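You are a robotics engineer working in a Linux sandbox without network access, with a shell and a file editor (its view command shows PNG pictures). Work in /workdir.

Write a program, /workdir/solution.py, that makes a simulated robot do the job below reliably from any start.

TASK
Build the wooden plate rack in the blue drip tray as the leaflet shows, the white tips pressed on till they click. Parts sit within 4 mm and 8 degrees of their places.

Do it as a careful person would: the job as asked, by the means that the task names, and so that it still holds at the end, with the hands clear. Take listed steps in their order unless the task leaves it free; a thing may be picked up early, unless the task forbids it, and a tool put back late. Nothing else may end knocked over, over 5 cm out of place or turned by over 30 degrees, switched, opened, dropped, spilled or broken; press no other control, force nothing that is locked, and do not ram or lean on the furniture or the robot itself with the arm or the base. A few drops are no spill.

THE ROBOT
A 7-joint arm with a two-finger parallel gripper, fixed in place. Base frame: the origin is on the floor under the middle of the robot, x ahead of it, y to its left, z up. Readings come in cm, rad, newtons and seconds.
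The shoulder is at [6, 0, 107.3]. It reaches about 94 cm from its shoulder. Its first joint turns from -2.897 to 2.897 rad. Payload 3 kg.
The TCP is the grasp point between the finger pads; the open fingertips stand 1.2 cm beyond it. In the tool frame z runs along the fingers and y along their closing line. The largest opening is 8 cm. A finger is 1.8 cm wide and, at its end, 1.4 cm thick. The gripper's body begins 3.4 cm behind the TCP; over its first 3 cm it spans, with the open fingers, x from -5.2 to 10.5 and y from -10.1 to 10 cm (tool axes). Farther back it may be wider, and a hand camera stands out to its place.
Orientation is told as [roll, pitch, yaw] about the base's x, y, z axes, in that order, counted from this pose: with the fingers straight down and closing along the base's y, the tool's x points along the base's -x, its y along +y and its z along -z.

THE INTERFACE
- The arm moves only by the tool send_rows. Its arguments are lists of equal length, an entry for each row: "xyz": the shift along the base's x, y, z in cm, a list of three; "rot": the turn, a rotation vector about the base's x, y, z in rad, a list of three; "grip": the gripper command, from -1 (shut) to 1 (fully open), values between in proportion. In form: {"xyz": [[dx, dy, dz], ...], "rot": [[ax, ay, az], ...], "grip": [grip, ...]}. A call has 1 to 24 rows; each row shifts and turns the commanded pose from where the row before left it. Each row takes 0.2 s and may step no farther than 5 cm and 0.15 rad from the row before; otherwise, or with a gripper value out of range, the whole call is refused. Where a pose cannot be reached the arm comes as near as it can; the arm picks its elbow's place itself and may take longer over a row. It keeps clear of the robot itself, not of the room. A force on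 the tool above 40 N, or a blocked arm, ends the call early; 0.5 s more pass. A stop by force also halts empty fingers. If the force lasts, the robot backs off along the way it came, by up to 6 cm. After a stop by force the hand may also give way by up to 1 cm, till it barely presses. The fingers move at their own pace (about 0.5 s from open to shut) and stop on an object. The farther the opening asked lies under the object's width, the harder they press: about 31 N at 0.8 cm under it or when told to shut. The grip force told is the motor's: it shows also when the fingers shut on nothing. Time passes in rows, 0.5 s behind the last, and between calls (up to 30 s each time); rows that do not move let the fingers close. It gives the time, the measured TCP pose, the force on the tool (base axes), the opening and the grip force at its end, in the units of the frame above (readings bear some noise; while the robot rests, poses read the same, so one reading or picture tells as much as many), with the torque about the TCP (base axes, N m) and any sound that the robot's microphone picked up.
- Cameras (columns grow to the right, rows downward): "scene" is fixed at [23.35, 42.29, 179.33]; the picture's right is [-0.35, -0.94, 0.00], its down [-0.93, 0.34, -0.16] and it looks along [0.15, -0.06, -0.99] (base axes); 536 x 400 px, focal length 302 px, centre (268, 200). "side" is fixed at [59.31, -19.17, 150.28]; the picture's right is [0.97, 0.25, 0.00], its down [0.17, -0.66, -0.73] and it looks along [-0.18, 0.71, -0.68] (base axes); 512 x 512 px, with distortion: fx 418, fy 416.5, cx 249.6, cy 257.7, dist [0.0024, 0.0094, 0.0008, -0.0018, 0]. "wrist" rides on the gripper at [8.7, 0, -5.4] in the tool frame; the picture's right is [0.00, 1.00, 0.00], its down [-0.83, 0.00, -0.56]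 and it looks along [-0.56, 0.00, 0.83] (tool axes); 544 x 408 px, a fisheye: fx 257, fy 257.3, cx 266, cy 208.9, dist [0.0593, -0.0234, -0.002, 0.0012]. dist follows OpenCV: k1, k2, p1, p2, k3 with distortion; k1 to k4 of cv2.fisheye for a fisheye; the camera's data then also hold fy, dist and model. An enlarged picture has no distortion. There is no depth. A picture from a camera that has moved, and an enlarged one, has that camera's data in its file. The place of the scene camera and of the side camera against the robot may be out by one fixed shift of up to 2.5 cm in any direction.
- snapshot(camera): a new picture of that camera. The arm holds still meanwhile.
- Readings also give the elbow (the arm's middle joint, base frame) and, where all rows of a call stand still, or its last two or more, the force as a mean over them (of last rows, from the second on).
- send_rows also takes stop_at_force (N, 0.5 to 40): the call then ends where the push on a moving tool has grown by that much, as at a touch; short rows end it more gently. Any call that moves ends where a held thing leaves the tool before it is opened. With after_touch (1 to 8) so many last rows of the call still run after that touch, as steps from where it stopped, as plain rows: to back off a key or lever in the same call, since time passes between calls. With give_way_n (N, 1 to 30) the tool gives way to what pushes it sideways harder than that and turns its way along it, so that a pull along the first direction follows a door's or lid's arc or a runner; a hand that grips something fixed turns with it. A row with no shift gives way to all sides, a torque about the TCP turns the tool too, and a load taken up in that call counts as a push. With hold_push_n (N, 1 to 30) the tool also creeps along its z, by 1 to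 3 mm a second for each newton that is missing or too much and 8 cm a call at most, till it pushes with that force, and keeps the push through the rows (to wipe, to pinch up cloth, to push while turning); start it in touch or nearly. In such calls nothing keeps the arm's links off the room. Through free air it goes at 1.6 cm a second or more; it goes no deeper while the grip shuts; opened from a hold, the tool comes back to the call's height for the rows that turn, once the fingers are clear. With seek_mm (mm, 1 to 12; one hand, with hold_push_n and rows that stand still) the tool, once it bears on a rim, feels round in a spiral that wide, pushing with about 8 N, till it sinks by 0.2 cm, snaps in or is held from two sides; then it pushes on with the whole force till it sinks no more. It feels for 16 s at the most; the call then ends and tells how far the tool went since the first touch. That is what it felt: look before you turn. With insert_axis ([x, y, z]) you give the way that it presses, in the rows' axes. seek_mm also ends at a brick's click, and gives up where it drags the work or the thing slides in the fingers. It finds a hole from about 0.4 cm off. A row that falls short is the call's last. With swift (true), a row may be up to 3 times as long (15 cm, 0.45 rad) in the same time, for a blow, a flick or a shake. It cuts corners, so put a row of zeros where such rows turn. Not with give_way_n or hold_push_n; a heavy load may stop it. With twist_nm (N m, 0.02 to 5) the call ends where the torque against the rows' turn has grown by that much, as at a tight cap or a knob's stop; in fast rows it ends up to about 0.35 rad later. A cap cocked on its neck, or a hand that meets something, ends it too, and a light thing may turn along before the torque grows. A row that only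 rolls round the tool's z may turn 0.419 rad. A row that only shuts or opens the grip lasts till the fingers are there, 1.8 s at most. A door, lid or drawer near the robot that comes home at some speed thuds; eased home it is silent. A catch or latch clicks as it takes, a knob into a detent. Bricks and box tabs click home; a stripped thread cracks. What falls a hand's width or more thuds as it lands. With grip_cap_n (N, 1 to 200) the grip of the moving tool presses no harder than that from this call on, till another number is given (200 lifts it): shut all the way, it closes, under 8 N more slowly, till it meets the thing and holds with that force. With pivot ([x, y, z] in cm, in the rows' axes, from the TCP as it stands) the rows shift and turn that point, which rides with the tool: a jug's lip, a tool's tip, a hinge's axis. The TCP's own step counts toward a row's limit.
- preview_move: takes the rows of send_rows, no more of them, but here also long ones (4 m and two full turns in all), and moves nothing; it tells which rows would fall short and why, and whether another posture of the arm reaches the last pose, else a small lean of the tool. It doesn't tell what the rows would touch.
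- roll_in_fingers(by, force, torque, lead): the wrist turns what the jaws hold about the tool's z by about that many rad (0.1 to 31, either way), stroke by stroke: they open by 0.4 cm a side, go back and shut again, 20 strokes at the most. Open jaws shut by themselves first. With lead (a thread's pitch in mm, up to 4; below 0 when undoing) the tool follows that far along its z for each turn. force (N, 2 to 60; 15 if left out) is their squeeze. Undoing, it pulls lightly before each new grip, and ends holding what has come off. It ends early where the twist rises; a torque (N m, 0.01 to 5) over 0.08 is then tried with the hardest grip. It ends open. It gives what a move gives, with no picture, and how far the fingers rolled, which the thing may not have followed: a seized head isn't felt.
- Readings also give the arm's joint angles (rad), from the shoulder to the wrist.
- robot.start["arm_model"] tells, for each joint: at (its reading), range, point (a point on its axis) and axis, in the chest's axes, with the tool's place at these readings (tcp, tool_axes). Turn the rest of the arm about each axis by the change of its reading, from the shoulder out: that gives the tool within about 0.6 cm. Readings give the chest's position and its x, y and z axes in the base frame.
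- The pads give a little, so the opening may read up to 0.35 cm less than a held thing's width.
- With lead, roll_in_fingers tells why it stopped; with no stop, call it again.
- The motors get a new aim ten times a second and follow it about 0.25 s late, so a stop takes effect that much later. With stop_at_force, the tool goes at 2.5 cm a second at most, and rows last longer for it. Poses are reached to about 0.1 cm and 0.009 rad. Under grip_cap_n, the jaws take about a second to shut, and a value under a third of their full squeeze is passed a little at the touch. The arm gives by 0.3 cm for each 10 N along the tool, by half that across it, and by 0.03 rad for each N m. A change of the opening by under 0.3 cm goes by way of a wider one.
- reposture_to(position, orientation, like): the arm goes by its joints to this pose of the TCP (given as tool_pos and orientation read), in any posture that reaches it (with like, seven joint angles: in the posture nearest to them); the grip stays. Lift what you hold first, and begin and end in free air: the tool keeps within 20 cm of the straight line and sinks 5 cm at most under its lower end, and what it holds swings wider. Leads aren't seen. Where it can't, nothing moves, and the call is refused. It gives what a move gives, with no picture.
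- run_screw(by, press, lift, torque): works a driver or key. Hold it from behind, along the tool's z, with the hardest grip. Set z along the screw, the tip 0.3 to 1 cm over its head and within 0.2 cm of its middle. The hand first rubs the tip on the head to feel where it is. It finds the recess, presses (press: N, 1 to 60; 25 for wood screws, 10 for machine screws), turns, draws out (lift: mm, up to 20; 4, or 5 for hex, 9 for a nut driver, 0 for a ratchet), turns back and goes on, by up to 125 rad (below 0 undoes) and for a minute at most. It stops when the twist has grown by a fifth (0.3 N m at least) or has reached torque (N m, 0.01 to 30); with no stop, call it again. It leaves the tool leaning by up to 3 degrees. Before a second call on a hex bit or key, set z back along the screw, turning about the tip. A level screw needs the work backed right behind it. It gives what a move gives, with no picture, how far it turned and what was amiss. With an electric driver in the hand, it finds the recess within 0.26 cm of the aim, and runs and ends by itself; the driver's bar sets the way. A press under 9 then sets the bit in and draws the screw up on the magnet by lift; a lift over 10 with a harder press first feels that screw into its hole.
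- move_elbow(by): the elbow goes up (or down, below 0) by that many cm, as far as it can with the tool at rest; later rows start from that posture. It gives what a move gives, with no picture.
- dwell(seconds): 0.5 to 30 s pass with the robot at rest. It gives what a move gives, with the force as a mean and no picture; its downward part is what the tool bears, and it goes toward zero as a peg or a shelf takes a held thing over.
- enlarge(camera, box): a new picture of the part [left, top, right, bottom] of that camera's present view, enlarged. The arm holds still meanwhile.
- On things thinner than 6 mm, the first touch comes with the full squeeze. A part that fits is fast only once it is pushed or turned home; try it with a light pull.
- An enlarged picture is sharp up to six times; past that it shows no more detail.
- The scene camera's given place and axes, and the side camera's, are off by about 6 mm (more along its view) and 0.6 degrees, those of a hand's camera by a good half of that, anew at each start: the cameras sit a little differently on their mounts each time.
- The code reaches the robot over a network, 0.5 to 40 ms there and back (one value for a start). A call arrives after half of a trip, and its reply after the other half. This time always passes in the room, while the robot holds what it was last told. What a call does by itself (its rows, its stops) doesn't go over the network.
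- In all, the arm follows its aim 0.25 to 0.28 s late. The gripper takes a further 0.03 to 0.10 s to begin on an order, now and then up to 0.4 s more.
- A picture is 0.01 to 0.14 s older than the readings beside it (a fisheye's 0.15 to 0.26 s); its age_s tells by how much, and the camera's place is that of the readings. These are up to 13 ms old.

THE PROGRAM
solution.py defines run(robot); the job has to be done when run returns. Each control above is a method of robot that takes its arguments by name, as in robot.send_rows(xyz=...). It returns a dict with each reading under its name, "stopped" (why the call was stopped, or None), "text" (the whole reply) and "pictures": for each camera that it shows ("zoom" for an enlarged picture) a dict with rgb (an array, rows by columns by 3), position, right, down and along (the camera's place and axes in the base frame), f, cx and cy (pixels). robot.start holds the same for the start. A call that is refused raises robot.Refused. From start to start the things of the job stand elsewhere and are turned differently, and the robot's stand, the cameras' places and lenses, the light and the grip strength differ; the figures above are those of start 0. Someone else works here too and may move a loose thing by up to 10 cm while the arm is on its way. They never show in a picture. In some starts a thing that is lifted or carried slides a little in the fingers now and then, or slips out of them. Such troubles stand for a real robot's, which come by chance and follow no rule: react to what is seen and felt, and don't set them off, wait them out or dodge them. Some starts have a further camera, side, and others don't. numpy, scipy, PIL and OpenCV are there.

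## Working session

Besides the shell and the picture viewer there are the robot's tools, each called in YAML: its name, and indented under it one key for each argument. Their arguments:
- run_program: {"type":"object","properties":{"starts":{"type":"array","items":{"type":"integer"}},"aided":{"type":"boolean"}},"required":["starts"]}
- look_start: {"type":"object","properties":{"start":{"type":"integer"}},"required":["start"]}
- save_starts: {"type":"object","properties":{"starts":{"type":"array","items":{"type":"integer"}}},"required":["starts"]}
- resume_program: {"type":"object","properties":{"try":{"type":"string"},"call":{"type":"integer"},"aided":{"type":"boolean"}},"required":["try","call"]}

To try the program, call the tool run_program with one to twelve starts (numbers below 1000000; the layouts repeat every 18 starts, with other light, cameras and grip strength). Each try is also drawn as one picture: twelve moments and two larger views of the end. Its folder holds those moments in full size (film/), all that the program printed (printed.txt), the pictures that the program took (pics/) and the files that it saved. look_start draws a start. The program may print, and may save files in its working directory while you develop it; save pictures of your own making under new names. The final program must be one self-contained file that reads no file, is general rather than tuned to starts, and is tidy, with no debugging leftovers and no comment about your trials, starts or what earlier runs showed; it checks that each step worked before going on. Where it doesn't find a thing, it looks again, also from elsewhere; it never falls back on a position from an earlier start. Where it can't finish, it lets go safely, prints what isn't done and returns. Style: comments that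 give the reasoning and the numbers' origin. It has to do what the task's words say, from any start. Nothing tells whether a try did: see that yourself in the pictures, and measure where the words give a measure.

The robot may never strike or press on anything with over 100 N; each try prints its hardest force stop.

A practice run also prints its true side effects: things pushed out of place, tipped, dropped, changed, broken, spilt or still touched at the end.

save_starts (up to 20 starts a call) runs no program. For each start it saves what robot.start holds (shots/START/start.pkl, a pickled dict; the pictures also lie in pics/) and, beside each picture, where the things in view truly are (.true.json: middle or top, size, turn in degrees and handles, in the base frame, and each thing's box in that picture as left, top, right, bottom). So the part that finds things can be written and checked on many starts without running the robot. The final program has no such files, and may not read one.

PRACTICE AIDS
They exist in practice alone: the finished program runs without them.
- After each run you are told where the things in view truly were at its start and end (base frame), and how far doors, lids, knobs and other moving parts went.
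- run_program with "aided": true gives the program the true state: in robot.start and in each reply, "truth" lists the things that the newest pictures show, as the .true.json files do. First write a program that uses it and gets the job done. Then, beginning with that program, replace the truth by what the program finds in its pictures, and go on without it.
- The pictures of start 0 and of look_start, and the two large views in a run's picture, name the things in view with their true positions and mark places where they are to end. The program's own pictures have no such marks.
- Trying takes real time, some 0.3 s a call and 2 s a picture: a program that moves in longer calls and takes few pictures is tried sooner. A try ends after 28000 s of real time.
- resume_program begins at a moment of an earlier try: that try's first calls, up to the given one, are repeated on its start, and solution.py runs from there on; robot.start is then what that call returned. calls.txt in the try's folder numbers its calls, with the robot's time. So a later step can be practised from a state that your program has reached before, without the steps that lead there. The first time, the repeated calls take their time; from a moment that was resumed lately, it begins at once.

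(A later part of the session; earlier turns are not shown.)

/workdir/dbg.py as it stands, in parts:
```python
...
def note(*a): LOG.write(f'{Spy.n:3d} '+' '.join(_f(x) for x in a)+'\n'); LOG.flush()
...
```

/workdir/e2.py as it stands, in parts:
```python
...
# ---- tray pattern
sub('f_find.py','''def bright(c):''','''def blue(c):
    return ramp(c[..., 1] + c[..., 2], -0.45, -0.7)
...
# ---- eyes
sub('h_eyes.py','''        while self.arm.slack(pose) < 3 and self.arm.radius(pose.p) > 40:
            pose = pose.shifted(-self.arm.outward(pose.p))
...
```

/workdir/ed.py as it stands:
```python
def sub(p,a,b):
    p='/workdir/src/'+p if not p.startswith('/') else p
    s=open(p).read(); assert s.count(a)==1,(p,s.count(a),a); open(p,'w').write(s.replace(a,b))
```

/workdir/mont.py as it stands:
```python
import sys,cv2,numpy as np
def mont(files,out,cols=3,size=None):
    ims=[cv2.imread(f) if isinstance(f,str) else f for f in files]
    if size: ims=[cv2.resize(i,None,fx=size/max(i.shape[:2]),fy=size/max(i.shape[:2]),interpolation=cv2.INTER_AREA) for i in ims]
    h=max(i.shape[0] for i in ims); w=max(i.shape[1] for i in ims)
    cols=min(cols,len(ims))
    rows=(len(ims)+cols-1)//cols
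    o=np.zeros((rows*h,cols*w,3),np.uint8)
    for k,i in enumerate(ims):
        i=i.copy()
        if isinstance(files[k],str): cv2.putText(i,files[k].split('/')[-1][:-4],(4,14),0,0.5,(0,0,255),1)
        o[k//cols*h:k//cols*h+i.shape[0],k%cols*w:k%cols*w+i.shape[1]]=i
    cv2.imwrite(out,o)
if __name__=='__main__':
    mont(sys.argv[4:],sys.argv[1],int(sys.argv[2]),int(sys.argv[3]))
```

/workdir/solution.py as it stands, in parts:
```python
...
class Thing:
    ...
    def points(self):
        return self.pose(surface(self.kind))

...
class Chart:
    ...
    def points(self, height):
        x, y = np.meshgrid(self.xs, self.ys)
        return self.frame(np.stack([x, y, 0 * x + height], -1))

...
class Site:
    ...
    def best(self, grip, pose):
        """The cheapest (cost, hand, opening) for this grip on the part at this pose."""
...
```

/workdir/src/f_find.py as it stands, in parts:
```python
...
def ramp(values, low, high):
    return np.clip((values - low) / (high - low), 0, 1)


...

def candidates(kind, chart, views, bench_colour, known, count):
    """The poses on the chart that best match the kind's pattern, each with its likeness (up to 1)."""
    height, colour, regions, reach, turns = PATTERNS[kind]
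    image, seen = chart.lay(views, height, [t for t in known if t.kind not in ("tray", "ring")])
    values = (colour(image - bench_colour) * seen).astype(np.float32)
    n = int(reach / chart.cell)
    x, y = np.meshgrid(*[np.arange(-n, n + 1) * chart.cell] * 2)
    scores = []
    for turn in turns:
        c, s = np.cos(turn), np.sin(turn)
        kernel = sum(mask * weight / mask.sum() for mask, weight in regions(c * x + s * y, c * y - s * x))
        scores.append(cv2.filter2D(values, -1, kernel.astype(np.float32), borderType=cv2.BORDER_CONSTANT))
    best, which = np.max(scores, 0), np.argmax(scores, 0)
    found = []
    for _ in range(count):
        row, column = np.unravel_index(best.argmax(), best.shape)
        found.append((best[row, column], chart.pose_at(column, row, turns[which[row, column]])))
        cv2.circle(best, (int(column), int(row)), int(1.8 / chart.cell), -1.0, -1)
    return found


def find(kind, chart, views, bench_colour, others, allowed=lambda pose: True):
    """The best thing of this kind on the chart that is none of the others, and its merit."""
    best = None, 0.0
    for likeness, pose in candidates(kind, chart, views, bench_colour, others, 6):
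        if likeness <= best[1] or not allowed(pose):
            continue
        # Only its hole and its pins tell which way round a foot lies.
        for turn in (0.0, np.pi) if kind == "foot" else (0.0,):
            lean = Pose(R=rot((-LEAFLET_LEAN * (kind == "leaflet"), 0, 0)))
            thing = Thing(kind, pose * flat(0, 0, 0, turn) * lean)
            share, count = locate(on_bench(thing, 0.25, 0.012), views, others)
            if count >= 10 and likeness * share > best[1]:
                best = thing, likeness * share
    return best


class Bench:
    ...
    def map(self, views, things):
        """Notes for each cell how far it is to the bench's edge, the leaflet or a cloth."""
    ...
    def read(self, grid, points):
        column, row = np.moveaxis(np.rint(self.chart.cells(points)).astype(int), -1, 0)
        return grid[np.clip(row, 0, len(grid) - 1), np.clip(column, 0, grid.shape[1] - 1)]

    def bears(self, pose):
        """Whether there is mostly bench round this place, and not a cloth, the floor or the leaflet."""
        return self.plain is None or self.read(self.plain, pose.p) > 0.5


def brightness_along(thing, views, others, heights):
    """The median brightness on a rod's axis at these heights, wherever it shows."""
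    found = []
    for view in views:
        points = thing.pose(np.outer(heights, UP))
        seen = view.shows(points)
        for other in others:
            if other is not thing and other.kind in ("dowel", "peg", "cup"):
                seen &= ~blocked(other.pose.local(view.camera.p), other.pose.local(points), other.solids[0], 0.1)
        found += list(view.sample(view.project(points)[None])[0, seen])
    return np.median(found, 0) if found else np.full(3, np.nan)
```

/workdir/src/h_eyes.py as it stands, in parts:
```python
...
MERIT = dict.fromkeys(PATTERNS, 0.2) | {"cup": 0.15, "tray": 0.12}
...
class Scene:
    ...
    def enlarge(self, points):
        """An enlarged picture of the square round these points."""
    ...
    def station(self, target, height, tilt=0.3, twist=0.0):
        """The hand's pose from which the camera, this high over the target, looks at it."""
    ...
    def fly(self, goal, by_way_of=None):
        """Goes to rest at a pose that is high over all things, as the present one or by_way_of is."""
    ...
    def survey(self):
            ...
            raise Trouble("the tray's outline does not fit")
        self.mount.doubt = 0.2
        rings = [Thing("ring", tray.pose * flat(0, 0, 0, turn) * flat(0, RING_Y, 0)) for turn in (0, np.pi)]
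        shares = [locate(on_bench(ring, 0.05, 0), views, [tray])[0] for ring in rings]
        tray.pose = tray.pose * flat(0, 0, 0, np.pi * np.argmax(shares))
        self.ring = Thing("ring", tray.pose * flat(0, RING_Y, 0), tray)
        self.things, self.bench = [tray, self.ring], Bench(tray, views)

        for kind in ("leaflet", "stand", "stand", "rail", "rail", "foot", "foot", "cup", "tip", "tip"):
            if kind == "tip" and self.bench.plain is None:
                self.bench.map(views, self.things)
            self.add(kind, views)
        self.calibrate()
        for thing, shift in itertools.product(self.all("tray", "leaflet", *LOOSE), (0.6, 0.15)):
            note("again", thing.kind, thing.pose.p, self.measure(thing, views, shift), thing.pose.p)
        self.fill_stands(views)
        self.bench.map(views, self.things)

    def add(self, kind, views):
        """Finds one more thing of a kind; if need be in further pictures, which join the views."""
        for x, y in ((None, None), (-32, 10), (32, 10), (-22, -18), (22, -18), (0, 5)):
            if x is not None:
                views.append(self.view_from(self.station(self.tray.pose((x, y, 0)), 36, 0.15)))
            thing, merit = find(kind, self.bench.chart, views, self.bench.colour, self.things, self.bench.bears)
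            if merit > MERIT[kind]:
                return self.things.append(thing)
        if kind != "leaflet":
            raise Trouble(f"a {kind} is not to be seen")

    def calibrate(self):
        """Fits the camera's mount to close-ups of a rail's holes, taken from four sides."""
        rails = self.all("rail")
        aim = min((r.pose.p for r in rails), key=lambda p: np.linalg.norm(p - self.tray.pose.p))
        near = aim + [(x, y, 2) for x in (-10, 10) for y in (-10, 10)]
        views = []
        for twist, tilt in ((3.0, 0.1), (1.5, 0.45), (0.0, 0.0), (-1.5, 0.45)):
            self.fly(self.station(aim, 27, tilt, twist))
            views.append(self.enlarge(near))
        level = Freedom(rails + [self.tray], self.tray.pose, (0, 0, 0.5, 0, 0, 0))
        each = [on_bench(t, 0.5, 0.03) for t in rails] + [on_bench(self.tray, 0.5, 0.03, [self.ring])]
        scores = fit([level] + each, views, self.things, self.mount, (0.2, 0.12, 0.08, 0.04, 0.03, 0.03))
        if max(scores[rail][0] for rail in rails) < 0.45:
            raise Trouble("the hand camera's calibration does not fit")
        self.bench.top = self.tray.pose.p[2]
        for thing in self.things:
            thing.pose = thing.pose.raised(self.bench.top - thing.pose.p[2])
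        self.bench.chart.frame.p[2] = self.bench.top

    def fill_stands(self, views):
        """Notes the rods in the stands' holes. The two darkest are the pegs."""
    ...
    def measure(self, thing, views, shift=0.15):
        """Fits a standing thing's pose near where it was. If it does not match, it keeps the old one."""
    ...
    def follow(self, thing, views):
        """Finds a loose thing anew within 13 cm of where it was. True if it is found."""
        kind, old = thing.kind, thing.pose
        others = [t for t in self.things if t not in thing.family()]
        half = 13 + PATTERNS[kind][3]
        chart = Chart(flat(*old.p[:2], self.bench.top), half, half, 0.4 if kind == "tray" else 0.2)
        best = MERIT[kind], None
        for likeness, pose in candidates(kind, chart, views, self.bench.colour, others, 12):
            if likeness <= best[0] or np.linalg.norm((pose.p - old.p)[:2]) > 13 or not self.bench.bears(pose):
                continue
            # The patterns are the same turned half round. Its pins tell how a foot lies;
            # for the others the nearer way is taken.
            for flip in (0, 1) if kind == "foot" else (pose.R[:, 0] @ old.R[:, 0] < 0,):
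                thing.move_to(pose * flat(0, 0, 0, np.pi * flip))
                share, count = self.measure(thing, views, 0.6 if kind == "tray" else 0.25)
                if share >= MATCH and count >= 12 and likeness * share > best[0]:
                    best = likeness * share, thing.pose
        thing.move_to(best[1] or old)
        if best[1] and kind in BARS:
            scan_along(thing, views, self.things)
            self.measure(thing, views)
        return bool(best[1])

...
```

```bash
cd /workdir; python3 - <<'EOF'
from ed import sub
sub('f_find.py','''def candidates(kind, chart, views, bench_colour, known, count):
    """The poses on the chart that best match the kind's pattern, each with its likeness (up to 1)."""''',
'''def candidates(kind, chart, views, bench, known, count):
    """The poses on the chart that best match the kind's pattern, each with its likeness (up to 1)."""''')
sub('f_find.py','colour(image - bench_colour) * seen','colour(image - bench.colour) * seen')
sub('f_find.py','''    found = []
    for _ in range(count):
        row, column''','''    if bench.plain is not None and kind == "tip":  # cloths and the leaflet have white patches too
        best *= ramp(bench.read(bench.plain, chart.points(0)), 0.2, 0.8)
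    found = []
    for _ in range(count):
        row, column''')
sub('f_find.py','''def find(kind, chart, views, bench_colour, others, allowed=lambda pose: True):
    """The best thing of this kind on the chart that is none of the others, and its merit."""''','''def find(kind, bench, views, others):
    """The best thing of this kind on the bench that is none of the others, and its merit."""''')
sub('f_find.py','''candidates(kind, chart, views, bench_colour, others, 6):
        if likeness <= best[1] or not allowed(pose):
            continue''','''candidates(kind, bench.chart, views, bench, others, 6):
        if likeness <= best[1]:
            break''')
s=open('src/f_find.py').read()
a=s.index('\n    def bears(self'); b=s.index('\n\ndef brightness_along')
open('src/f_find.py','w').write(s[:a]+s[b:])
sub('h_eyes.py','candidates(kind, chart, views, self.bench.colour, others, 12)','candidates(kind, chart, views, self.bench, others, 12)')
sub('h_eyes.py',''' > 13 or not self.bench.bears(pose):''',''' > 13:''')
sub('h_eyes.py','''"foot", "foot", "cup", "tip", "tip"):
            if kind == "tip" and self.bench.plain is None:
                self.bench.map(views, self.things)
            self.add(kind, views)''','''"foot", "foot", "cup"):
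            self.add(kind, views)''')
sub('h_eyes.py','''        self.fill_stands(views)
        self.bench.map(views, self.things)
''','''        self.fill_stands(views)
        self.bench.map(views, self.things)
        for _ in range(2):
            self.add("tip", views)
''')
sub('h_eyes.py','''        for x, y in ((None, None), (-32, 10)''','''        refuted = []
        for x, y in ((None, None), (-32, 10)''')
sub('h_eyes.py','''            thing, merit = find(kind, self.bench.chart, views, self.bench.colour, self.things, self.bench.bears)
            if merit > MERIT[kind]:
                return self.things.append(thing)
''','''            thing, merit = find(kind, self.bench, views, self.things + refuted)
            note("find", kind, merit)
            if merit > MERIT[kind]:
                if kind != "tip" or self.confirm(thing):
                    return self.things.append(thing)
                refuted.append(thing)
''')
sub('h_eyes.py','''    def calibrate(self):''','''    def confirm(self, thing):
        """Measures a small thing in a close-up. False if it is something else."""
        self.fly(self.station(thing.pose.p, 28, 0.25))
        view = self.enlarge(thing.pose([(x, y, 1) for x in (-2.5, 2.5) for y in (-2.5, 2.5)]))
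        share, count = self.measure(thing, [view], 0.3)
        note("confirm", thing.kind, thing.pose.p, share, count)
        return share > 0.42 and count >= 12

    def calibrate(self):''')
EOF
cat src/*.py dbg.py > solution.py; python3 -m pyflakes solution.py 2>/dev/null | head; cat p3.py | head -40
```

```text
from p2 import *
def note(*a): pass
import lab; lab.note=note
class Sim(Job):
    def __init__(s,arm,B,K):
        s.arm=arm; s.places=[]; s.tray_home=None; sc=s.scene=Scene.__new__(Scene); sc.things=K; sc.bench=B; sc.tray=K[0]; sc.ring=[t for t in K if t.kind=='ring'][0]; s.log=[]; s.spotsused=[]
        sc.survey=lambda:None; sc.snapshot=lambda:None
    def grasp(s,part,goal):
        c,g,h,o=s.plan(part,part.pose,goal())
        if g is None: raise Trouble('no way '+part.kind)
        s.log.append(f'{part.kind[0]}{c:.0f}'+(f'/{hand_angles(g.pose)[1]:.2f}' if abs(hand_angles(g.pose)[1])>.01 else '')); s.arm.pose=h; s.arm.width=g.width-.1
        return h.inv()*part.pose
    def put(s,place):
        part=s.arm.held; s.hand_for(place.pose()); s.arm.hold(None); part.pose=place.pose(); part.settle_on(place.hosts[0] if place.hosts else None)
        if place not in s.places: s.log.append('ASIDE'); s.spotsused.append(Thing(part.kind,part.pose))
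    def check(s,*a): pass
    def sight(s,*a): return True
    def travel(s,*a): pass
    def slide_tray(s,shift):
        def mv(p,**k): s.arm.pose=p
        s.arm.move=mv; s.arm.grip=lambda o:None; s.arm.reply={'contact_force':0,'clock':0}
        s.log.append(f'SLIDE{(s.scene.tray.pose.R.T@shift)[:2].round(0)}'); super().slide_tray(shift); s.spotsused.append(Thing('tray',s.scene.tray.pose))
    def attempt(s,step,*a): return step(*a)
if __name__=='__main__':
    ims=[]
    for k in map(int,sys.argv[1:]):
        t0=time.time(); arm,B,K=full(k); K0=[Thing(t.kind,t.pose) for t in K]; J=Sim(arm,B,K)
        try: J.build()
        except Trouble as e: J.log.append(f'FAIL {e}')
        print(k,round(time.time()-t0),' '.join(J.log),flush=True)
        im=draw(arm,B,K0,J.spotsused); cv2.putText(im,str(k),(5,20),0,.7,(0,0,0),2); cv2.imwrite(f'/tmp/pl{k}.png',im)
```

run_program:
  starts: [6,8,15,18,19,20,23,25,27]
  aided: true

```text
start 6: the program ran to its end; ended at 124 s after 51 calls; force stops 0; side effects: none; picture: runs/016_start6/film.png
truly, at the start (base frame, cm): blue drip tray middle [55.2, 64.3, 74.8], turned -47.0 degrees; rack foot middle [37.9, 83.2, 76.0], turned -179.0 degrees; rack rail middle [40.0, 47.5, 75.0], turned -47.0 degrees; pale dowel middle [20.9, 66.5, 78.8], turned -37.0 degrees; pale dowel middle [24.9, 63.5, 78.8], turned -37.0 degrees; pale dowel middle [23.9, 70.5, 78.8], turned -37.0 degrees; pale dowel middle [27.9, 67.5, 78.8], turned -37.0 degrees; pale dowel middle [26.9, 74.5, 78.8], turned -37.0 degrees; dark peg middle [30.9, 71.4, 80.5], turned -37.0 degrees; rack foot middle [66.8, 47.7, 76.0], turned -45.0 degrees; rack rail middle [47.9, 47.1, 75.0], turned -41.0 degrees; pale dowel middle [58.1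, 30.2, 78.8], turned -63.0 degrees; pale dowel middle [60.4, 25.7, 78.8], turned -63.0 degrees; pale dowel middle [62.5, 32.4, 78.8], turned -63.0 degrees; pale dowel middle [64.8, 28.0, 78.8], turned -63.0 degrees; pale dowel middle [67.0, 34.7, 78.8], turned -63.0 degrees
truly, at the end (base frame, cm): blue drip tray middle [55.2, 64.3, 74.8], turned -47.0 degrees; rack foot middle [37.9, 83.2, 76.0], turned -179.0 degrees; rack rail middle [40.0, 47.5, 75.0], turned -47.0 degrees; pale dowel middle [20.9, 66.5, 78.8], turned -37.0 degrees; pale dowel middle [24.9, 63.5, 78.8], turned -37.0 degrees; pale dowel middle [23.9, 70.5, 78.8], turned -37.0 degrees; pale dowel middle [27.9, 67.5, 78.8], turned -37.0 degrees; pale dowel middle [26.9, 74.5, 78.8], turned -37.0 degrees; dark peg middle [30.9, 71.4, 80.5], turned -37.0 degrees; rack foot middle [46.7, 73.5, 76.4], turned -47.0 degrees; rack rail middle [47.9, 47.1, 75.0], turned -41.0 degrees; pale dowel middle [58.1, 30.2, 78.8], turned -63.0 degrees; pale dowel middle [60.4, 25.7, 78.8], turned -63.0 degrees; pale dowel middle [62.5, 32.4, 78.8], turned -63.0 degrees; pale dowel middle [64.8, 28.0, 78.8], turned -63.0 degrees; pale dowel middle [67.0, 34.7, 78.8], turned -63.0 degrees
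Trouble: there is no room to set the peg aside.
Trouble: there is no room to set the peg aside.
Trouble: there is no room to set the peg aside.
Trouble: there is no room to set the peg aside.
Traceback (most recent call last):
  File "solution.py", line 1647, in find_spot
    raise Trouble(f"there is no room to set the {part.kind} aside")
<run_path>.Trouble: there is no room to set the peg aside

done 1 real 210 cpu 33

start 8: the program ran to its end; ended at 87 s after 35 calls; force stops 0; side effects: none; picture: runs/016_start8/film.png
truly, at the start (base frame, cm): blue drip tray middle [52.3, 62.1, 74.8], turned -45.0 degrees; rack foot middle [39.3, 75.9, 76.0], turned -42.0 degrees; rack rail middle [34.2, 51.6, 75.0], turned -47.0 degrees; pale dowel middle [20.2, 77.3, 78.8], turned -69.0 degrees; pale dowel middle [22.0, 72.6, 78.8], turned -69.0 degrees; pale dowel middle [24.8, 79.1, 78.8], turned -69.0 degrees; pale dowel middle [26.6, 74.4, 78.8], turned -69.0 degrees; pale dowel middle [29.5, 80.9, 78.8], turned -69.0 degrees; dark peg middle [31.3, 76.2, 80.5], turned -69.0 degrees; rack foot middle [61.1, 44.0, 76.0], turned -49.0 degrees; rack rail middle [42.3, 50.4, 75.0], turned -46.0 degrees; pale dowel middle [56.0, 27.8, 78.8], turned -43.0 degrees; pale dowel middle [59.7, 24.5, 78.8], turned -43.0 degrees; pale dowel middle [59.4, 31.5, 78.8], turned -43.0 degrees; pale dowel middle [63.1, 28.1, 78.8], turned -43.0 degrees; pale dowel middle [62.8, 35.2, 78.8], turned -43.0 degrees
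truly, at the end (base frame, cm): blue drip tray middle [52.3, 62.1, 74.8], turned -45.0 degrees; rack foot middle [39.3, 75.9, 76.0], turned -42.0 degrees; rack rail middle [34.2, 51.6, 75.0], turned -47.0 degrees; pale dowel middle [20.2, 77.3, 78.8], turned -69.0 degrees; pale dowel middle [22.0, 72.6, 78.8], turned -69.0 degrees; pale dowel middle [24.8, 79.1, 78.8], turned -69.0 degrees; pale dowel middle [26.6, 74.4, 78.8], turned -69.0 degrees; pale dowel middle [29.5, 80.9, 78.8], turned -69.0 degrees; dark peg middle [31.3, 76.2, 80.5], turned -69.0 degrees; rack foot middle [61.1, 44.0, 76.0], turned -49.0 degrees; rack rail middle [42.3, 50.4, 75.0], turned -46.0 degrees; pale dowel middle [56.0, 27.8, 78.8], turned -43.0 degrees; pale dowel middle [59.7, 24.5, 78.8], turned -43.0 degrees; pale dowel middle [59.4, 31.5, 78.8], turned -43.0 degrees; pale dowel middle [63.1, 28.1, 78.8], turned -43.0 degrees; pale dowel middle [62.8, 35.2, 78.8], turned -43.0 degrees
Traceback (most recent call last):
  File "solution.py", line 1192, in add
    raise Trouble(f"a {kind} is not to be seen")
<run_path>.Trouble: a tip is not to be seen

done 0 real 160 cpu 27

start 15: the program ran to its end; ended at 795 s after 459 calls; force stops 0; side effects: none; picture: runs/016_start15/film.png
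truly, at the start (base frame, cm): blue drip tray middle [44.8, 52.2, 74.8], turned -48.0 degrees; rack foot middle [22.6, 60.1, 76.0], turned -38.0 degrees; rack rail middle [36.3, 28.3, 75.0], turned -43.0 degrees; pale dowel middle [11.1, 67.2, 78.8], turned -54.0 degrees; pale dowel middle [14.0, 63.1, 78.8], turned -54.0 degrees; pale dowel middle [15.1, 70.1, 78.8], turned -54.0 degrees; pale dowel middle [18.1, 66.1, 78.8], turned -54.0 degrees; pale dowel middle [19.2, 73.1, 78.8], turned -54.0 degrees; dark peg middle [22.1, 69.0, 80.5], turned -54.0 degrees; rack foot middle [58.2, 37.5, 76.0], turned -40.0 degrees; rack rail middle [32.3, 39.9, 75.0], turned -41.0 degrees; pale dowel middle [55.7, 26.6, 78.8], turned -61.0 degrees; pale dowel middle [58.2, 22.2, 78.8], turned -61.0 degrees; pale dowel middle [60.1, 29.0, 78.8], turned -61.0 degrees; pale dowel middle [62.5, 24.6, 78.8], turned -61.0 degrees; pale dowel middle [64.5, 31.4, 78.8], turned -61.0 degrees
truly, at the end (base frame, cm): blue drip tray middle [44.9, 52.2, 74.8], turned -48.0 degrees; rack foot middle [36.3, 61.4, 76.4], turned -48.0 degrees; rack rail middle [50.3, 57.2, 77.8], turned 133.0 degrees; pale dowel middle [42.1, 55.9, 81.3], turned -53.0 degrees; pale dowel middle [47.3, 60.4, 81.3], turned -62.0 degrees; pale dowel middle [51.3, 46.0, 81.3], turned -108.0 degrees; pale dowel middle [39.0, 59.2, 81.3], turned 178.0 degrees; pale dowel middle [44.2, 63.8, 81.3], turned -77.0 degrees; dark peg middle [31.5, 56.9, 80.8], turned -63.0 degrees; rack foot middle [53.3, 43.0, 76.4], turned -47.0 degrees; rack rail middle [45.2, 52.6, 77.8], turned -47.0 degrees; pale dowel middle [56.5, 50.6, 81.3], turned -17.0 degrees; pale dowel middle [45.1, 52.6, 81.3], turned -17.0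 degrees; pale dowel middle [50.3, 57.2, 81.3], turned -107.0 degrees; pale dowel middle [48.2, 49.3, 81.3], turned 178.0 degrees; pale dowel middle [53.4, 53.9, 81.3], turned -77.0 degrees
SLIPPED cup 450
done 18 real 1327 cpu 75

start 18: the program ran to its end; ended at 858 s after 487 calls; force stops 0; side effects: prack peg1 is still touched; picture: runs/016_start18/film.png
truly, at the start (base frame, cm): blue drip tray middle [51.6, 58.1, 74.8], turned -45.0 degrees; rack foot middle [28.5, 62.3, 76.0], turned -52.0 degrees; rack rail middle [40.3, 42.9, 75.0], turned -45.0 degrees; pale dowel middle [11.4, 67.1, 78.8], turned -61.0 degrees; pale dowel middle [13.9, 62.7, 78.8], turned -61.0 degrees; pale dowel middle [15.8, 69.5, 78.8], turned -61.0 degrees; pale dowel middle [18.2, 65.1, 78.8], turned -61.0 degrees; pale dowel middle [20.2, 71.9, 78.8], turned -61.0 degrees; dark peg middle [22.6, 67.6, 80.5], turned -61.0 degrees; rack foot middle [66.6, 45.9, 76.0], turned -38.0 degrees; rack rail middle [41.0, 48.5, 75.0], turned -43.0 degrees; pale dowel middle [61.8, 24.2, 78.8], turned -14.0 degrees; pale dowel middle [66.6, 23.0, 78.8], turned -14.0 degrees; pale dowel middle [63.0, 29.0, 78.8], turned -14.0 degrees; pale dowel middle [67.8, 27.9, 78.8], turned -14.0 degrees; pale dowel middle [64.2, 33.9, 78.8], turned -14.0 degrees
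truly, at the end (base frame, cm): blue drip tray middle [49.0, 55.4, 74.8], turned -45.0 degrees; rack foot middle [57.9, 46.7, 76.4], turned -45.0 degrees; rack rail middle [54.3, 60.8, 77.8], turned 136.0 degrees; pale dowel middle [46.0, 59.0, 81.3], turned -44.0 degrees; pale dowel middle [51.0, 63.9, 81.3], turned -75.0 degrees; pale dowel middle [47.9, 67.1, 81.3], turned 31.0 degrees; pale dowel middle [42.9, 62.1, 81.3], turned 165.0 degrees; pale dowel middle [54.3, 60.8, 81.3], turned -74.0 degrees; dark peg middle [35.5, 59.5, 80.8], turned -75.0 degrees; rack foot middle [40.0, 64.1, 76.4], turned -45.0 degrees; rack rail middle [49.3, 55.8, 77.8], turned -44.0 degrees; pale dowel middle [57.5, 57.6, 81.3], turned 45.0 degrees; pale dowel middle [52.5, 52.7, 81.3], turned 46.0 degrees; pale dowel middle [49.3, 55.8, 81.3], turned 31.0 degrees; pale dowel middle [55.7, 49.5, 81.3], turned 75.0 degrees; pale dowel middle [60.7, 54.5, 81.3], turned -104.0 degrees
Trouble: the right peg did not go in.
Trouble: the peg did not go in.
Trouble: the peg did not go in.
Trouble: the peg did not go in.
Traceback (most recent call last):
  File "solution.py", line 1574, in put
    raise Trouble(f"the {place.name} did not go in")
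<run_path>.Trouble: the peg did not go in

done 15 real 1439 cpu 85

start 19: the program ran to its end; ended at 752 s after 427 calls; force stops 0; side effects: none; picture: runs/016_start19/film.png
truly, at the start (base frame, cm): blue drip tray middle [46.1, 55.4, 74.8], turned -49.0 degrees; rack foot middle [32.5, 71.9, 76.0], turned 134.0 degrees; rack rail middle [19.8, 49.7, 75.0], turned 136.0 degrees; pale dowel middle [10.8, 75.0, 78.8], turned -58.0 degrees; pale dowel middle [13.5, 70.8, 78.8], turned -58.0 degrees; pale dowel middle [15.1, 77.7, 78.8], turned -58.0 degrees; pale dowel middle [17.7, 73.5, 78.8], turned -58.0 degrees; pale dowel middle [19.3, 80.4, 78.8], turned -58.0 degrees; dark peg middle [22.0, 76.2, 80.5], turned -58.0 degrees; rack foot middle [68.5, 40.3, 76.0], turned -38.0 degrees; rack rail middle [29.3, 48.6, 75.0], turned -41.0 degrees; pale dowel middle [47.7, 27.8, 78.8], turned -46.0 degrees; pale dowel middle [51.2, 24.2, 78.8], turned -46.0 degrees; pale dowel middle [51.3, 31.3, 78.8], turned -46.0 degrees; pale dowel middle [54.8, 27.7, 78.8], turned -46.0 degrees; pale dowel middle [54.9, 34.8, 78.8], turned -46.0 degrees
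truly, at the end (base frame, cm): blue drip tray middle [46.1, 55.4, 74.8], turned -49.0 degrees; rack foot middle [37.9, 64.9, 76.4], turned -49.0 degrees; rack rail middle [51.8, 60.5, 77.8], turned 131.0 degrees; pale dowel middle [43.5, 59.3, 81.3], turned -48.0 degrees; pale dowel middle [45.8, 67.3, 81.3], turned -79.0 degrees; pale dowel middle [49.5, 52.5, 81.3], turned -109.0 degrees; pale dowel middle [40.5, 62.6, 81.3], turned 177.0 degrees; pale dowel middle [52.4, 49.1, 81.3], turned -94.0 degrees; dark peg middle [33.0, 60.6, 80.8], turned -64.0 degrees; rack foot middle [54.4, 46.1, 76.4], turned -49.0 degrees; rack rail middle [46.5, 55.9, 77.8], turned -49.0 degrees; pale dowel middle [51.8, 60.5, 81.3], turned 11.0 degrees; pale dowel middle [57.7, 53.8, 81.3], turned -4.0 degrees; pale dowel middle [54.7, 57.1, 81.3], turned -109.0 degrees; pale dowel middle [46.5, 55.9, 81.3], turned 176.0 degrees; pale dowel middle [48.8, 63.9, 81.3], turned -79.0 degrees
done 19 real 1191 cpu 73

start 20: the program ran to its end; ended at 895 s after 512 calls; force stops 0; side effects: prack peg0 is still touched; picture: runs/016_start20/film.png
truly, at the start (base frame, cm): blue drip tray middle [51.6, 52.5, 74.8], turned -41.0 degrees; rack foot middle [29.8, 60.9, 76.0], turned -47.0 degrees; rack rail middle [32.4, 39.6, 75.0], turned 134.0 degrees; pale dowel middle [22.7, 70.6, 78.8], turned -33.0 degrees; pale dowel middle [26.9, 67.9, 78.8], turned -33.0 degrees; pale dowel middle [25.4, 74.8, 78.8], turned -33.0 degrees; pale dowel middle [29.6, 72.1, 78.8], turned -33.0 degrees; pale dowel middle [28.1, 79.0, 78.8], turned -33.0 degrees; dark peg middle [32.3, 76.3, 80.5], turned -33.0 degrees; rack foot middle [63.1, 36.9, 76.0], turned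 -44.0 degrees; rack rail middle [44.1, 36.5, 75.0], turned -45.0 degrees; pale dowel middle [61.7, 26.6, 78.8], turned -81.0 degrees; pale dowel middle [62.5, 21.7, 78.8], turned -81.0 degrees; pale dowel middle [66.7, 27.4, 78.8], turned -81.0 degrees; pale dowel middle [67.4, 22.5, 78.8], turned -81.0 degrees; pale dowel middle [71.6, 28.2, 78.8], turned -81.0 degrees
truly, at the end (base frame, cm): blue drip tray middle [51.6, 52.5, 74.8], turned -41.0 degrees; rack foot middle [42.1, 60.7, 76.4], turned -41.0 degrees; rack rail middle [56.6, 58.1, 77.8], turned 139.0 degrees; pale dowel middle [53.1, 61.1, 81.3], turned -85.0 degrees; pale dowel middle [56.6, 58.1, 81.3], turned -101.0 degrees; pale dowel middle [45.0, 58.8, 81.3], turned -116.0 degrees; pale dowel middle [49.8, 64.0, 81.3], turned 139.0 degrees; pale dowel middle [58.7, 47.0, 81.3], turned 79.0 degrees; dark peg middle [56.1, 38.9, 82.7], turned -71.0 degrees; rack foot middle [61.0, 44.3, 76.4], turned -41.0 degrees; rack rail middle [51.9, 52.9, 77.8], turned 139.0 degrees; pale dowel middle [63.4, 52.3, 81.3], turned -71.0 degrees; pale dowel middle [59.9, 55.2, 81.3], turned -26.0 degrees; pale dowel middle [48.5, 55.9, 81.3], turned -101.0 degrees; pale dowel middle [55.3, 50.0, 81.3], turned 125.0 degrees; pale dowel middle [51.8, 52.9, 81.3], turned -86.0 degrees
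Trouble: the right peg did not go in.
Trouble: the peg did not go in.
Trouble: the peg did not go in.
Trouble: the right peg did not go in.
Traceback (most recent call last):
  File "solution.py", line 1574, in put
    raise Trouble(f"the {place.name} did not go in")
<run_path>.Trouble: the right peg did not go in

done 15 real 1588 cpu 80

start 23: the program ran to its end; ended at 844 s after 489 calls; force stops 0; side effects: none; picture: runs/016_start23/film.png
truly, at the start (base frame, cm): blue drip tray middle [49.1, 51.3, 74.8], turned -45.0 degrees; rack foot middle [29.1, 62.8, 76.0], turned -48.0 degrees; rack rail middle [32.3, 40.0, 75.0], turned -50.0 degrees; pale dowel middle [15.6, 64.3, 78.8], turned -46.0 degrees; pale dowel middle [19.0, 60.7, 78.8], turned -46.0 degrees; pale dowel middle [19.2, 67.8, 78.8], turned -46.0 degrees; pale dowel middle [22.7, 64.2, 78.8], turned -46.0 degrees; pale dowel middle [22.8, 71.3, 78.8], turned -46.0 degrees; dark peg middle [26.3, 67.6, 80.5], turned -46.0 degrees; rack foot middle [64.3, 31.7, 76.0], turned -45.0 degrees; rack rail middle [37.1, 42.8, 75.0], turned -43.0 degrees; pale dowel middle [62.0, 17.9, 78.8], turned -35.0 degrees; pale dowel middle [66.1, 15.1, 78.8], turned -35.0 degrees; pale dowel middle [64.9, 22.0, 78.8], turned -35.0 degrees; pale dowel middle [69.0, 19.1, 78.8], turned -35.0 degrees; pale dowel middle [67.7, 26.1, 78.8], turned -35.0 degrees
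truly, at the end (base frame, cm): blue drip tray middle [49.2, 51.3, 74.8], turned -45.0 degrees; rack foot middle [40.3, 60.2, 76.4], turned -45.0 degrees; rack rail middle [54.4, 56.6, 77.8], turned -45.0 degrees; pale dowel middle [48.0, 63.0, 81.3], turned -45.0 degrees; pale dowel middle [54.4, 56.6, 81.3], turned -45.0 degrees; pale dowel middle [43.1, 58.0, 81.3], turned -120.0 degrees; pale dowel middle [46.3, 54.8, 81.3], turned 180.0 degrees; pale dowel middle [51.2, 59.8, 81.3], turned -75.0 degrees; dark peg middle [35.7, 55.6, 80.8], turned -60.0 degrees; rack foot middle [58.0, 42.5, 76.4], turned -45.0 degrees; rack rail middle [49.5, 51.6, 77.8], turned -45.0 degrees; pale dowel middle [57.5, 53.5, 81.3], turned 15.0 degrees; pale dowel middle [52.7, 48.4, 81.3], turned 30.0 degrees; pale dowel middle [49.5, 51.6, 81.3], turned -105.0 degrees; pale dowel middle [55.9, 45.3, 81.3], turned 135.0 degrees; pale dowel middle [60.7, 50.3, 81.3], turned -106.0 degrees
Trouble: the right peg did not go in.
Trouble: the right peg did not go in.
SLIPPED peg 481
done 15 real 1457 cpu 76

start 25: the program ran to its end; ended at 949 s after 496 calls; force stops 0; side effects: none; picture: runs/016_start25/film.png
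truly, at the start (base frame, cm): blue drip tray middle [70.8, 10.8, 74.8], turned -95.0 degrees; rack foot middle [73.1, 31.3, 76.0], turned -90.0 degrees; rack rail middle [50.2, 15.9, 75.0], turned -92.0 degrees; pale dowel middle [58.2, 45.3, 78.8], turned -110.0 degrees; pale dowel middle [56.5, 40.6, 78.8], turned -110.0 degrees; pale dowel middle [62.9, 43.6, 78.8], turned -110.0 degrees; pale dowel middle [61.2, 38.9, 78.8], turned -110.0 degrees; pale dowel middle [67.6, 41.9, 78.8], turned -110.0 degrees; dark peg middle [65.9, 37.2, 80.5], turned -110.0 degrees; rack foot middle [57.1, -26.1, 76.0], turned -93.0 degrees; rack rail middle [55.4, 13.8, 75.0], turned -93.0 degrees; pale dowel middle [50.1, -14.8, 78.8], turned -96.0 degrees; pale dowel middle [49.5, -19.7, 78.8], turned -96.0 degrees; pale dowel middle [55.0, -15.3, 78.8], turned -96.0 degrees; pale dowel middle [54.5, -20.3, 78.8], turned -96.0 degrees; pale dowel middle [60.0, -15.8, 78.8], turned -96.0 degrees
truly, at the end (base frame, cm): blue drip tray middle [70.9, 10.8, 74.8], turned -95.0 degrees; rack foot middle [72.0, 23.2, 76.4], turned -94.0 degrees; rack rail middle [78.5, 10.2, 77.8], turned -95.0 degrees; pale dowel middle [70.8, 1.7, 81.3], turned -155.0 degrees; pale dowel middle [78.9, 14.7, 81.3], turned -125.0 degrees; pale dowel middle [72.3, 19.7, 81.3], turned -170.0 degrees; pale dowel middle [72.0, 15.2, 81.3], turned 130.0 degrees; pale dowel middle [79.3, 19.2, 81.3], turned -142.0 degrees; dark peg middle [65.6, 23.8, 80.8], turned -110.0 degrees; rack foot middle [70.0, -1.6, 76.4], turned -94.0 degrees; rack rail middle [71.6, 10.7, 77.8], turned -95.0 degrees; pale dowel middle [78.1, 5.8, 81.3], turned -34.0 degrees; pale dowel middle [71.6, 10.8, 81.3],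 turned -50.0 degrees; pale dowel middle [77.8, 1.3, 81.3], turned -155.0 degrees; pale dowel middle [71.2, 6.3, 81.3], turned 130.0 degrees; pale dowel middle [78.5, 10.2, 81.3], turned -124.0 degrees
Trouble: the rail is no longer where it was.
Trouble: the right tip does not show in its place.
Trouble: the tip does not stay in sight.
Trouble: the tip does not stay in sight.
Trouble: the tip does not stay in sight.
Traceback (most recent call last):
  File "solution.py", line 1391, in reach_for
    raise Trouble(f"the {part.kind} does not stay in sight")
<run_path>.Trouble: the tip does not stay in sight

done 17 real 1615 cpu 357

start 27: the program ran to its end; ended at 23 s after 12 calls; force stops 0; side effects: none; picture: runs/016_start27/film.png
truly, at the start (base frame, cm): blue drip tray middle [53.2, 47.9, 74.8], turned -48.0 degrees; rack foot middle [42.2, 68.2, 76.0], turned -47.0 degrees; rack rail middle [23.7, 48.0, 75.0], turned -42.0 degrees; pale dowel middle [19.1, 59.9, 78.8], turned -41.0 degrees; pale dowel middle [22.9, 56.6, 78.8], turned -41.0 degrees; pale dowel middle [22.4, 63.7, 78.8], turned -41.0 degrees; pale dowel middle [26.2, 60.4, 78.8], turned -41.0 degrees; pale dowel middle [25.7, 67.4, 78.8], turned -41.0 degrees; dark peg middle [29.4, 64.1, 80.5], turned -41.0 degrees; rack foot middle [65.3, 31.8, 76.0], turned -45.0 degrees; rack rail middle [43.8, 35.9, 75.0], turned -41.0 degrees; pale dowel middle [61.1, 20.4, 78.8], turned -41.0 degrees; pale dowel middle [64.9, 17.1, 78.8], turned -41.0 degrees; pale dowel middle [64.4, 24.2, 78.8], turned -41.0 degrees; pale dowel middle [68.2, 20.8, 78.8], turned -41.0 degrees; pale dowel middle [67.7, 27.9, 78.8], turned -41.0 degrees
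truly, at the end (base frame, cm): blue drip tray middle [53.2, 47.9, 74.8], turned -48.0 degrees; rack foot middle [42.2, 68.2, 76.0], turned -47.0 degrees; rack rail middle [23.7, 48.0, 75.0], turned -42.0 degrees; pale dowel middle [19.1, 59.9, 78.8], turned -41.0 degrees; pale dowel middle [22.9, 56.6, 78.8], turned -41.0 degrees; pale dowel middle [22.4, 63.7, 78.8], turned -41.0 degrees; pale dowel middle [26.2, 60.4, 78.8], turned -41.0 degrees; pale dowel middle [25.7, 67.4, 78.8], turned -41.0 degrees; dark peg middle [29.4, 64.1, 80.5], turned -41.0 degrees; rack foot middle [65.3, 31.8, 76.0], turned -45.0 degrees; rack rail middle [43.8, 35.9, 75.0], turned -41.0 degrees; pale dowel middle [61.1, 20.4, 78.8], turned -41.0 degrees; pale dowel middle [64.9, 17.1, 78.8], turned -41.0 degrees; pale dowel middle [64.4, 24.2, 78.8], turned -41.0 degrees; pale dowel middle [68.2, 20.8, 78.8], turned -41.0 degrees; pale dowel middle [67.7, 27.9, 78.8], turned -41.0 degrees
Traceback (most recent call last):
  File "solution.py", line 1161, in survey
    raise Trouble("the tray's outline does not fit")
<run_path>.Trouble: the tray's outline does not fit

done 0 real 32 cpu 1
```

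```bash
cd /workdir; for s in 18 23; do echo "=== $s"; awk '/===== left peg/{f=1} f' runs/016_start$s/notes.txt | cut -c1-190 | head -42; done
```

```text
=== 18
339 ===== left peg 619.00
341 sight peg 0.48 135.00
341 pick peg [0.000 0.000 9.90] [0.000 0.000 0.000] 2.80 11.20 -0.03
344 sight peg 0.55 135.00
344 near [-0.005 0.014 0.000] -0.00
348 grip 0.91 37.10 (0.90 -0.10 0.30) [0.017 -0.012 0.070]
350 host foot (0.42 133.00) [0.010 0.069 0.000] [-0.000 0.000 -0.001]
353 seat peg ((0.81 [0.037 -0.024 0.001] 0.00) (0.74 [0.036 -0.024 0.002] 0.00) (0.64 [-0.057 -0.026 0.17] -0.01)) 134.00
353 host foot (0.66 110.00) [-0.095 0.056 0.000] [-0.000 0.000 -0.002]
356 mouth [-0.006 0.015 0.061] [-0.003 -0.003 -0.001] (0.30 0.30 0.00)
357 down 10 [0.000 0.18 1.64] (-0.40 -0.60 0.70) [-0.003 -0.003 -0.001]
359 down 14 [0.12 0.032 -0.041] (-0.10 -0.60 0.70) [-0.001 0.002 0.000]
362 after (0.62 133.00) [0.021 0.025 -0.20] [0.003 -0.003 -0.000]
362 ===== right peg 656.70
364 sight peg 0.53 135.00
364 pick peg [0.000 0.000 9.90] [0.000 0.000 0.000] 2.80 9.72 0.07
367 sight peg 0.55 135.00
367 near [-0.022 -0.021 0.000] -0.00
372 grip 0.89 36.60 (0.00 -0.90 -0.90) [-0.038 -0.023 -0.010]
374 host foot (0.43 102.00) [-0.013 0.001 -0.000] [0.000 -0.000 -0.001]
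377 seat peg ((0.78 [0.017 -0.012 0.009] 0.00) (0.73 [-0.015 -0.012 0.010] -0.00) (0.67 [-0.021 -0.012 0.023] 0.00)) 133.00
377 host foot (0.47 72.00) [-0.070 0.048 -0.000] [0.000 -0.000 -0.001]
380 mouth [0.005 0.011 -0.001] [-0.005 0.000 -0.002] (-1.00 -0.70 0.40)
381 down 10 [-0.071 0.004 1.90] (0.50 0.50 0.50) [-0.005 0.000 -0.002]
383 down 14 [-0.021 0.10 1.85] (-0.10 -0.10 2.30) [-0.001 -0.003 -0.000]
385 seat peg ((0.76 [0.10 -0.004 -0.051] 0.01) (0.68 [0.087 -0.003 0.099] 0.01) (0.65 [0.33 -0.007 -0.020] 0.04)) 135.00
385 host foot (0.48 64.00) [-0.001 0.005 -0.000] [0.000 -0.000 -0.003]
389 mouth [-0.009 0.024 0.009] [0.002 -0.001 -0.000] (0.80 0.00 0.10)
390 down 10 [0.070 0.054 1.90] (0.00 -1.50 1.10) [0.002 -0.001 -0.000]
392 down 14 [0.12 0.13 1.87] (-0.10 0.20 2.40) [0.002 -0.001 -0.000]
394 seat peg ((0.70 [0.21 0.012 0.030] 0.01) (0.65 [0.20 0.011 0.036] 0.01) (0.61 [0.26 0.014 0.038] 0.02)) 135.00
394 host foot (0.56 69.00) [-0.020 0.20 -0.000] [0.000 -0.000 -0.002]
396 mouth [0.027 -0.029 -0.067] [0.001 -0.002 -0.000] (0.30 0.10 0.40)
397 down 10 [0.040 0.010 1.82] (0.30 -0.30 1.40) [0.001 -0.002 -0.000]
399 down 14 [0.080 0.010 1.78] (0.50 0.50 2.10) [0.004 -0.006 -0.000]
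399 TROUBLE the right peg did not go in
400 spot peg (0.05 0.53 1.03 1.55)
402 host stand (0.37 316.00) [-0.089 -0.11 0.000] [0.000 0.000 0.001]
405 seat peg ((0.74 [0.16 -0.015 -0.072] 0.01) (0.66 [0.18 -0.003 -0.19] 0.01) (0.65 [0.53 -0.020 -0.22] 0.04)) 135.00
405 host stand (0.46 307.00) [0.004 0.011 0.000] [0.000 0.000 0.003]
407 mouth [-0.032 -0.007 0.020] [0.000 0.002 -0.000] (-0.20 -1.00 1.00)
408 down 10 [0.11 0.083 1.92] (-0.60 -0.20 1.50) [0.000 0.002 -0.000]
=== 23
339 ===== left peg 596.40
341 sight peg 0.68 135.00
341 pick peg [0.000 0.000 9.90] [0.000 0.000 0.000] 2.80 10.03 0.01
344 sight peg 0.69 133.00
344 near [0.015 0.005 0.000] -0.00
348 grip 0.93 23.90 (-0.40 0.40 0.40) [-0.033 -0.13 0.079]
350 host foot (0.71 133.00) [-0.025 0.043 -0.000] [0.000 0.000 0.001]
353 seat peg ((0.83 [0.042 0.033 -0.017] 0.00) (0.77 [0.043 0.033 -0.020] 0.00) (0.68 [-0.056 0.029 0.16] -0.01)) 133.00
353 host foot (0.79 115.00) [-0.060 0.036 0.000] [0.000 0.000 0.004]
357 mouth [0.068 0.029 -0.078] [0.007 -0.002 0.007] (1.40 -0.20 0.40)
358 down 10 [-0.099 0.025 -0.003] (1.40 -0.50 1.20) [0.003 0.006 -0.003]
361 after (0.62 135.00) [-0.11 -0.054 -0.044] [-0.000 -0.000 0.000]
361 ===== right peg 630.40
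363 sight peg 0.67 135.00
363 pick peg [0.000 0.000 9.90] [0.000 0.000 0.000] 2.80 10.84 0.09
366 sight peg 0.68 133.00
366 near [-0.006 -0.009 0.000] 0.00
370 grip 0.94 24.30 (1.70 -0.10 0.20) [0.081 0.020 0.14]
372 host foot (0.47 100.00) [-0.017 -0.016 0.000] [-0.000 0.000 0.003]
375 seat peg ((0.86 [0.013 0.021 -0.011] 0.00) (0.80 [0.014 0.021 -0.012] 0.00) (0.72 [-0.088 0.020 0.14] -0.01)) 134.00
375 host foot (0.55 79.00) [-0.045 0.003 -0.000] [-0.000 0.000 0.002]
378 mouth [-0.029 -0.020 0.039] [-0.000 -0.008 -0.000] (0.60 -0.20 0.00)
379 down 10 [0.085 -0.003 1.90] (0.00 0.00 1.40) [-0.001 -0.003 -0.000]
381 down 14 [0.025 -0.003 0.49] (-0.50 0.20 2.00) [0.001 -0.002 0.002]
383 seat peg ((0.55 [0.13 -0.036 0.022] 0.01) (0.57 [0.069 -0.033 -0.41] 0.00) (0.54 [-0.18 -0.031 -0.56] -0.05)) 104.00
383 host foot (0.55 79.00) [0.022 -0.008 0.000] [-0.000 0.000 0.001]
385 mouth [0.021 -0.034 -0.071] [-0.003 -0.003 -0.000] (1.10 0.10 0.40)
386 down 10 [0.059 -0.030 0.90] (-0.30 0.20 1.20) [-0.003 -0.003 -0.000]
388 down 14 [0.11 0.040 0.90] (-0.20 -0.60 1.80) [0.000 0.000 -0.002]
390 seat peg ((0.63 [-0.080 0.020 -0.047] -0.01) (0.70 [0.17 0.023 -0.55] 0.01) (0.63 [0.18 0.023 -0.55] 0.01)) 92.00
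390 host foot (0.55 80.00) [-0.031 -0.003 -0.000] [-0.000 0.000 0.001]
393 mouth [-0.047 -0.018 0.025] [0.007 -0.004 0.000] (-0.10 1.30 0.30)
394 down 10 [0.037 -0.039 1.44] (0.40 -0.40 1.90) [0.007 -0.004 0.000]
396 down 14 [0.17 -0.019 1.43] (-0.80 -1.80 2.40) [-0.002 0.002 -0.000]
396 TROUBLE the right peg did not go in
397 spot peg (1.57 2.06 2.55 3.07)
399 host stand (0.51 299.00) [-0.060 0.025 0.000] [0.000 0.000 0.001]
402 seat peg ((0.79 [0.20 -0.021 0.021] 0.01) (0.68 [0.012 -0.028 0.36] -0.00) (0.86 [0.24 -0.022 -0.032] 0.04)) 68.00
402 host stand (0.57 271.00) [0.055 0.015 0.000] [0.000 0.000 -0.000]
406 mouth [0.041 0.056 0.069] [0.004 -0.001 0.000] (-0.70 -0.60 0.20)
407 down 10 [0.034 0.076 -0.43] (-0.40 -0.60 0.90) [0.004 -0.001 0.000]
411 sight peg 0.68 135.00
```

```bash
cd /workdir; python3 mont.py /tmp/m.png 3 544 runs/016_start18/o0353.jpg runs/016_start18/o0377.jpg runs/016_start18/o0374.jpg runs/016_start23/o0353.jpg runs/016_start23/o0375.jpg runs/016_start23/o0372.jpg;  awk '/===== right peg/{f=1} f' runs/016_start20/notes.txt | cut -c1-190 | head -16; for r in 016_start19 016_start15 016_start25; do awk '/===== left peg/{f=1} /===== left tip/{f=0} f' runs/$r/notes.txt | grep -E 'host|down|=='; done
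```

```text
351 ===== right peg 632.10
353 sight peg 0.76 133.00
353 pick peg [0.000 0.000 9.90] [0.000 -0.25 0.000] 2.80 4.72 0.02
356 sight peg 0.75 133.00
356 near [-0.007 0.003 0.000] 0.00
359 grip 0.91 32.60 (-0.20 -0.40 0.30) [0.11 0.023 -0.006]
361 host foot (0.45 117.00) [-0.099 -0.084 -0.000] [-0.000 -0.000 0.003]
364 seat peg ((0.84 [0.022 -0.019 0.018] 0.00) (0.79 [0.022 -0.019 0.017] 0.00) (0.73 [0.019 -0.020 -0.006] -0.02)) 143.00
364 host foot (0.63 104.00) [-0.003 -0.20 -0.000] [-0.000 -0.000 0.006]
366 mouth [0.047 0.014 -0.030] [0.002 -0.001 0.000] (0.40 -0.20 -0.40)
367 down 10 [0.038 0.10 1.86] (-0.30 -0.30 1.30) [0.002 -0.001 0.000]
369 down 14 [-0.022 0.032 1.85] (0.40 0.10 2.00) [0.000 -0.002 -0.001]
371 seat peg ((0.84 [0.36 -0.022 -0.091] 0.03) (0.74 [0.33 -0.023 -0.11] 0.02) (0.73 [0.39 -0.021 -0.10] 0.03)) 143.00
371 host foot (0.58 121.00) [0.004 -0.069 -0.000] [-0.000 -0.000 0.002]
375 mouth [-0.003 0.028 -0.042] [-0.005 0.005 -0.001] (0.00 -0.50 0.20)
376 down 10 [-0.053 -0.002 1.81] (0.30 0.40 0.30) [-0.004 0.001 0.001]
325 ===== left peg 589.80
336 host foot (0.57 135.00) [-0.008 0.11 0.000] [-0.000 -0.000 0.005]
339 host foot (0.82 122.00) [0.005 0.008 0.000] [0.000 0.000 -0.000]
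343 down 10 [0.003 -0.039 0.045] (-0.20 0.20 0.20) [0.002 -0.000 0.001]
346 ===== right peg 623.10
356 host foot (0.86 100.00) [-0.003 0.072 -0.000] [0.000 0.000 0.000]
359 host foot (0.93 77.00) [0.006 0.028 -0.000] [-0.000 -0.000 -0.001]
362 down 10 [0.031 0.034 0.003] (0.60 -0.20 1.20) [0.001 -0.004 -0.001]
358 ===== left peg 635.10
369 host foot (0.40 134.00) [-0.17 -0.19 -0.000] [-0.000 -0.000 0.003]
372 host foot (0.76 112.00) [-0.019 -0.15 -0.000] [-0.000 -0.000 0.003]
375 down 10 [0.042 0.034 -0.005] (0.30 -0.10 1.10) [0.004 0.003 -0.000]
378 ===== right peg 666.90
388 host foot (0.62 100.00) [-0.028 0.028 -0.000] [0.000 0.000 -0.003]
391 host foot (0.81 74.00) [-0.058 0.024 -0.000] [-0.000 -0.000 0.000]
395 down 10 [0.087 0.067 0.019] (-0.40 0.60 1.70) [0.001 -0.006 -0.000]
333 ===== left peg 590.70
343 host foot (0.53 135.00) [-0.15 0.041 -0.000] [-0.000 0.000 0.003]
346 host foot (0.73 124.00) [-0.001 -0.039 0.000] [0.000 -0.000 -0.000]
350 down 10 [0.005 -0.033 0.017] (-0.30 -0.40 2.10) [0.000 -0.003 0.000]
353 ===== right peg 622.00
363 host foot (0.70 93.00) [-0.023 0.24 -0.000] [-0.000 0.000 0.001]
366 host foot (0.81 77.00) [-0.067 0.069 -0.000] [-0.000 0.000 0.002]
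371 down 10 [0.073 0.063 0.012] (0.60 0.00 2.10) [0.003 0.000 -0.001]
```

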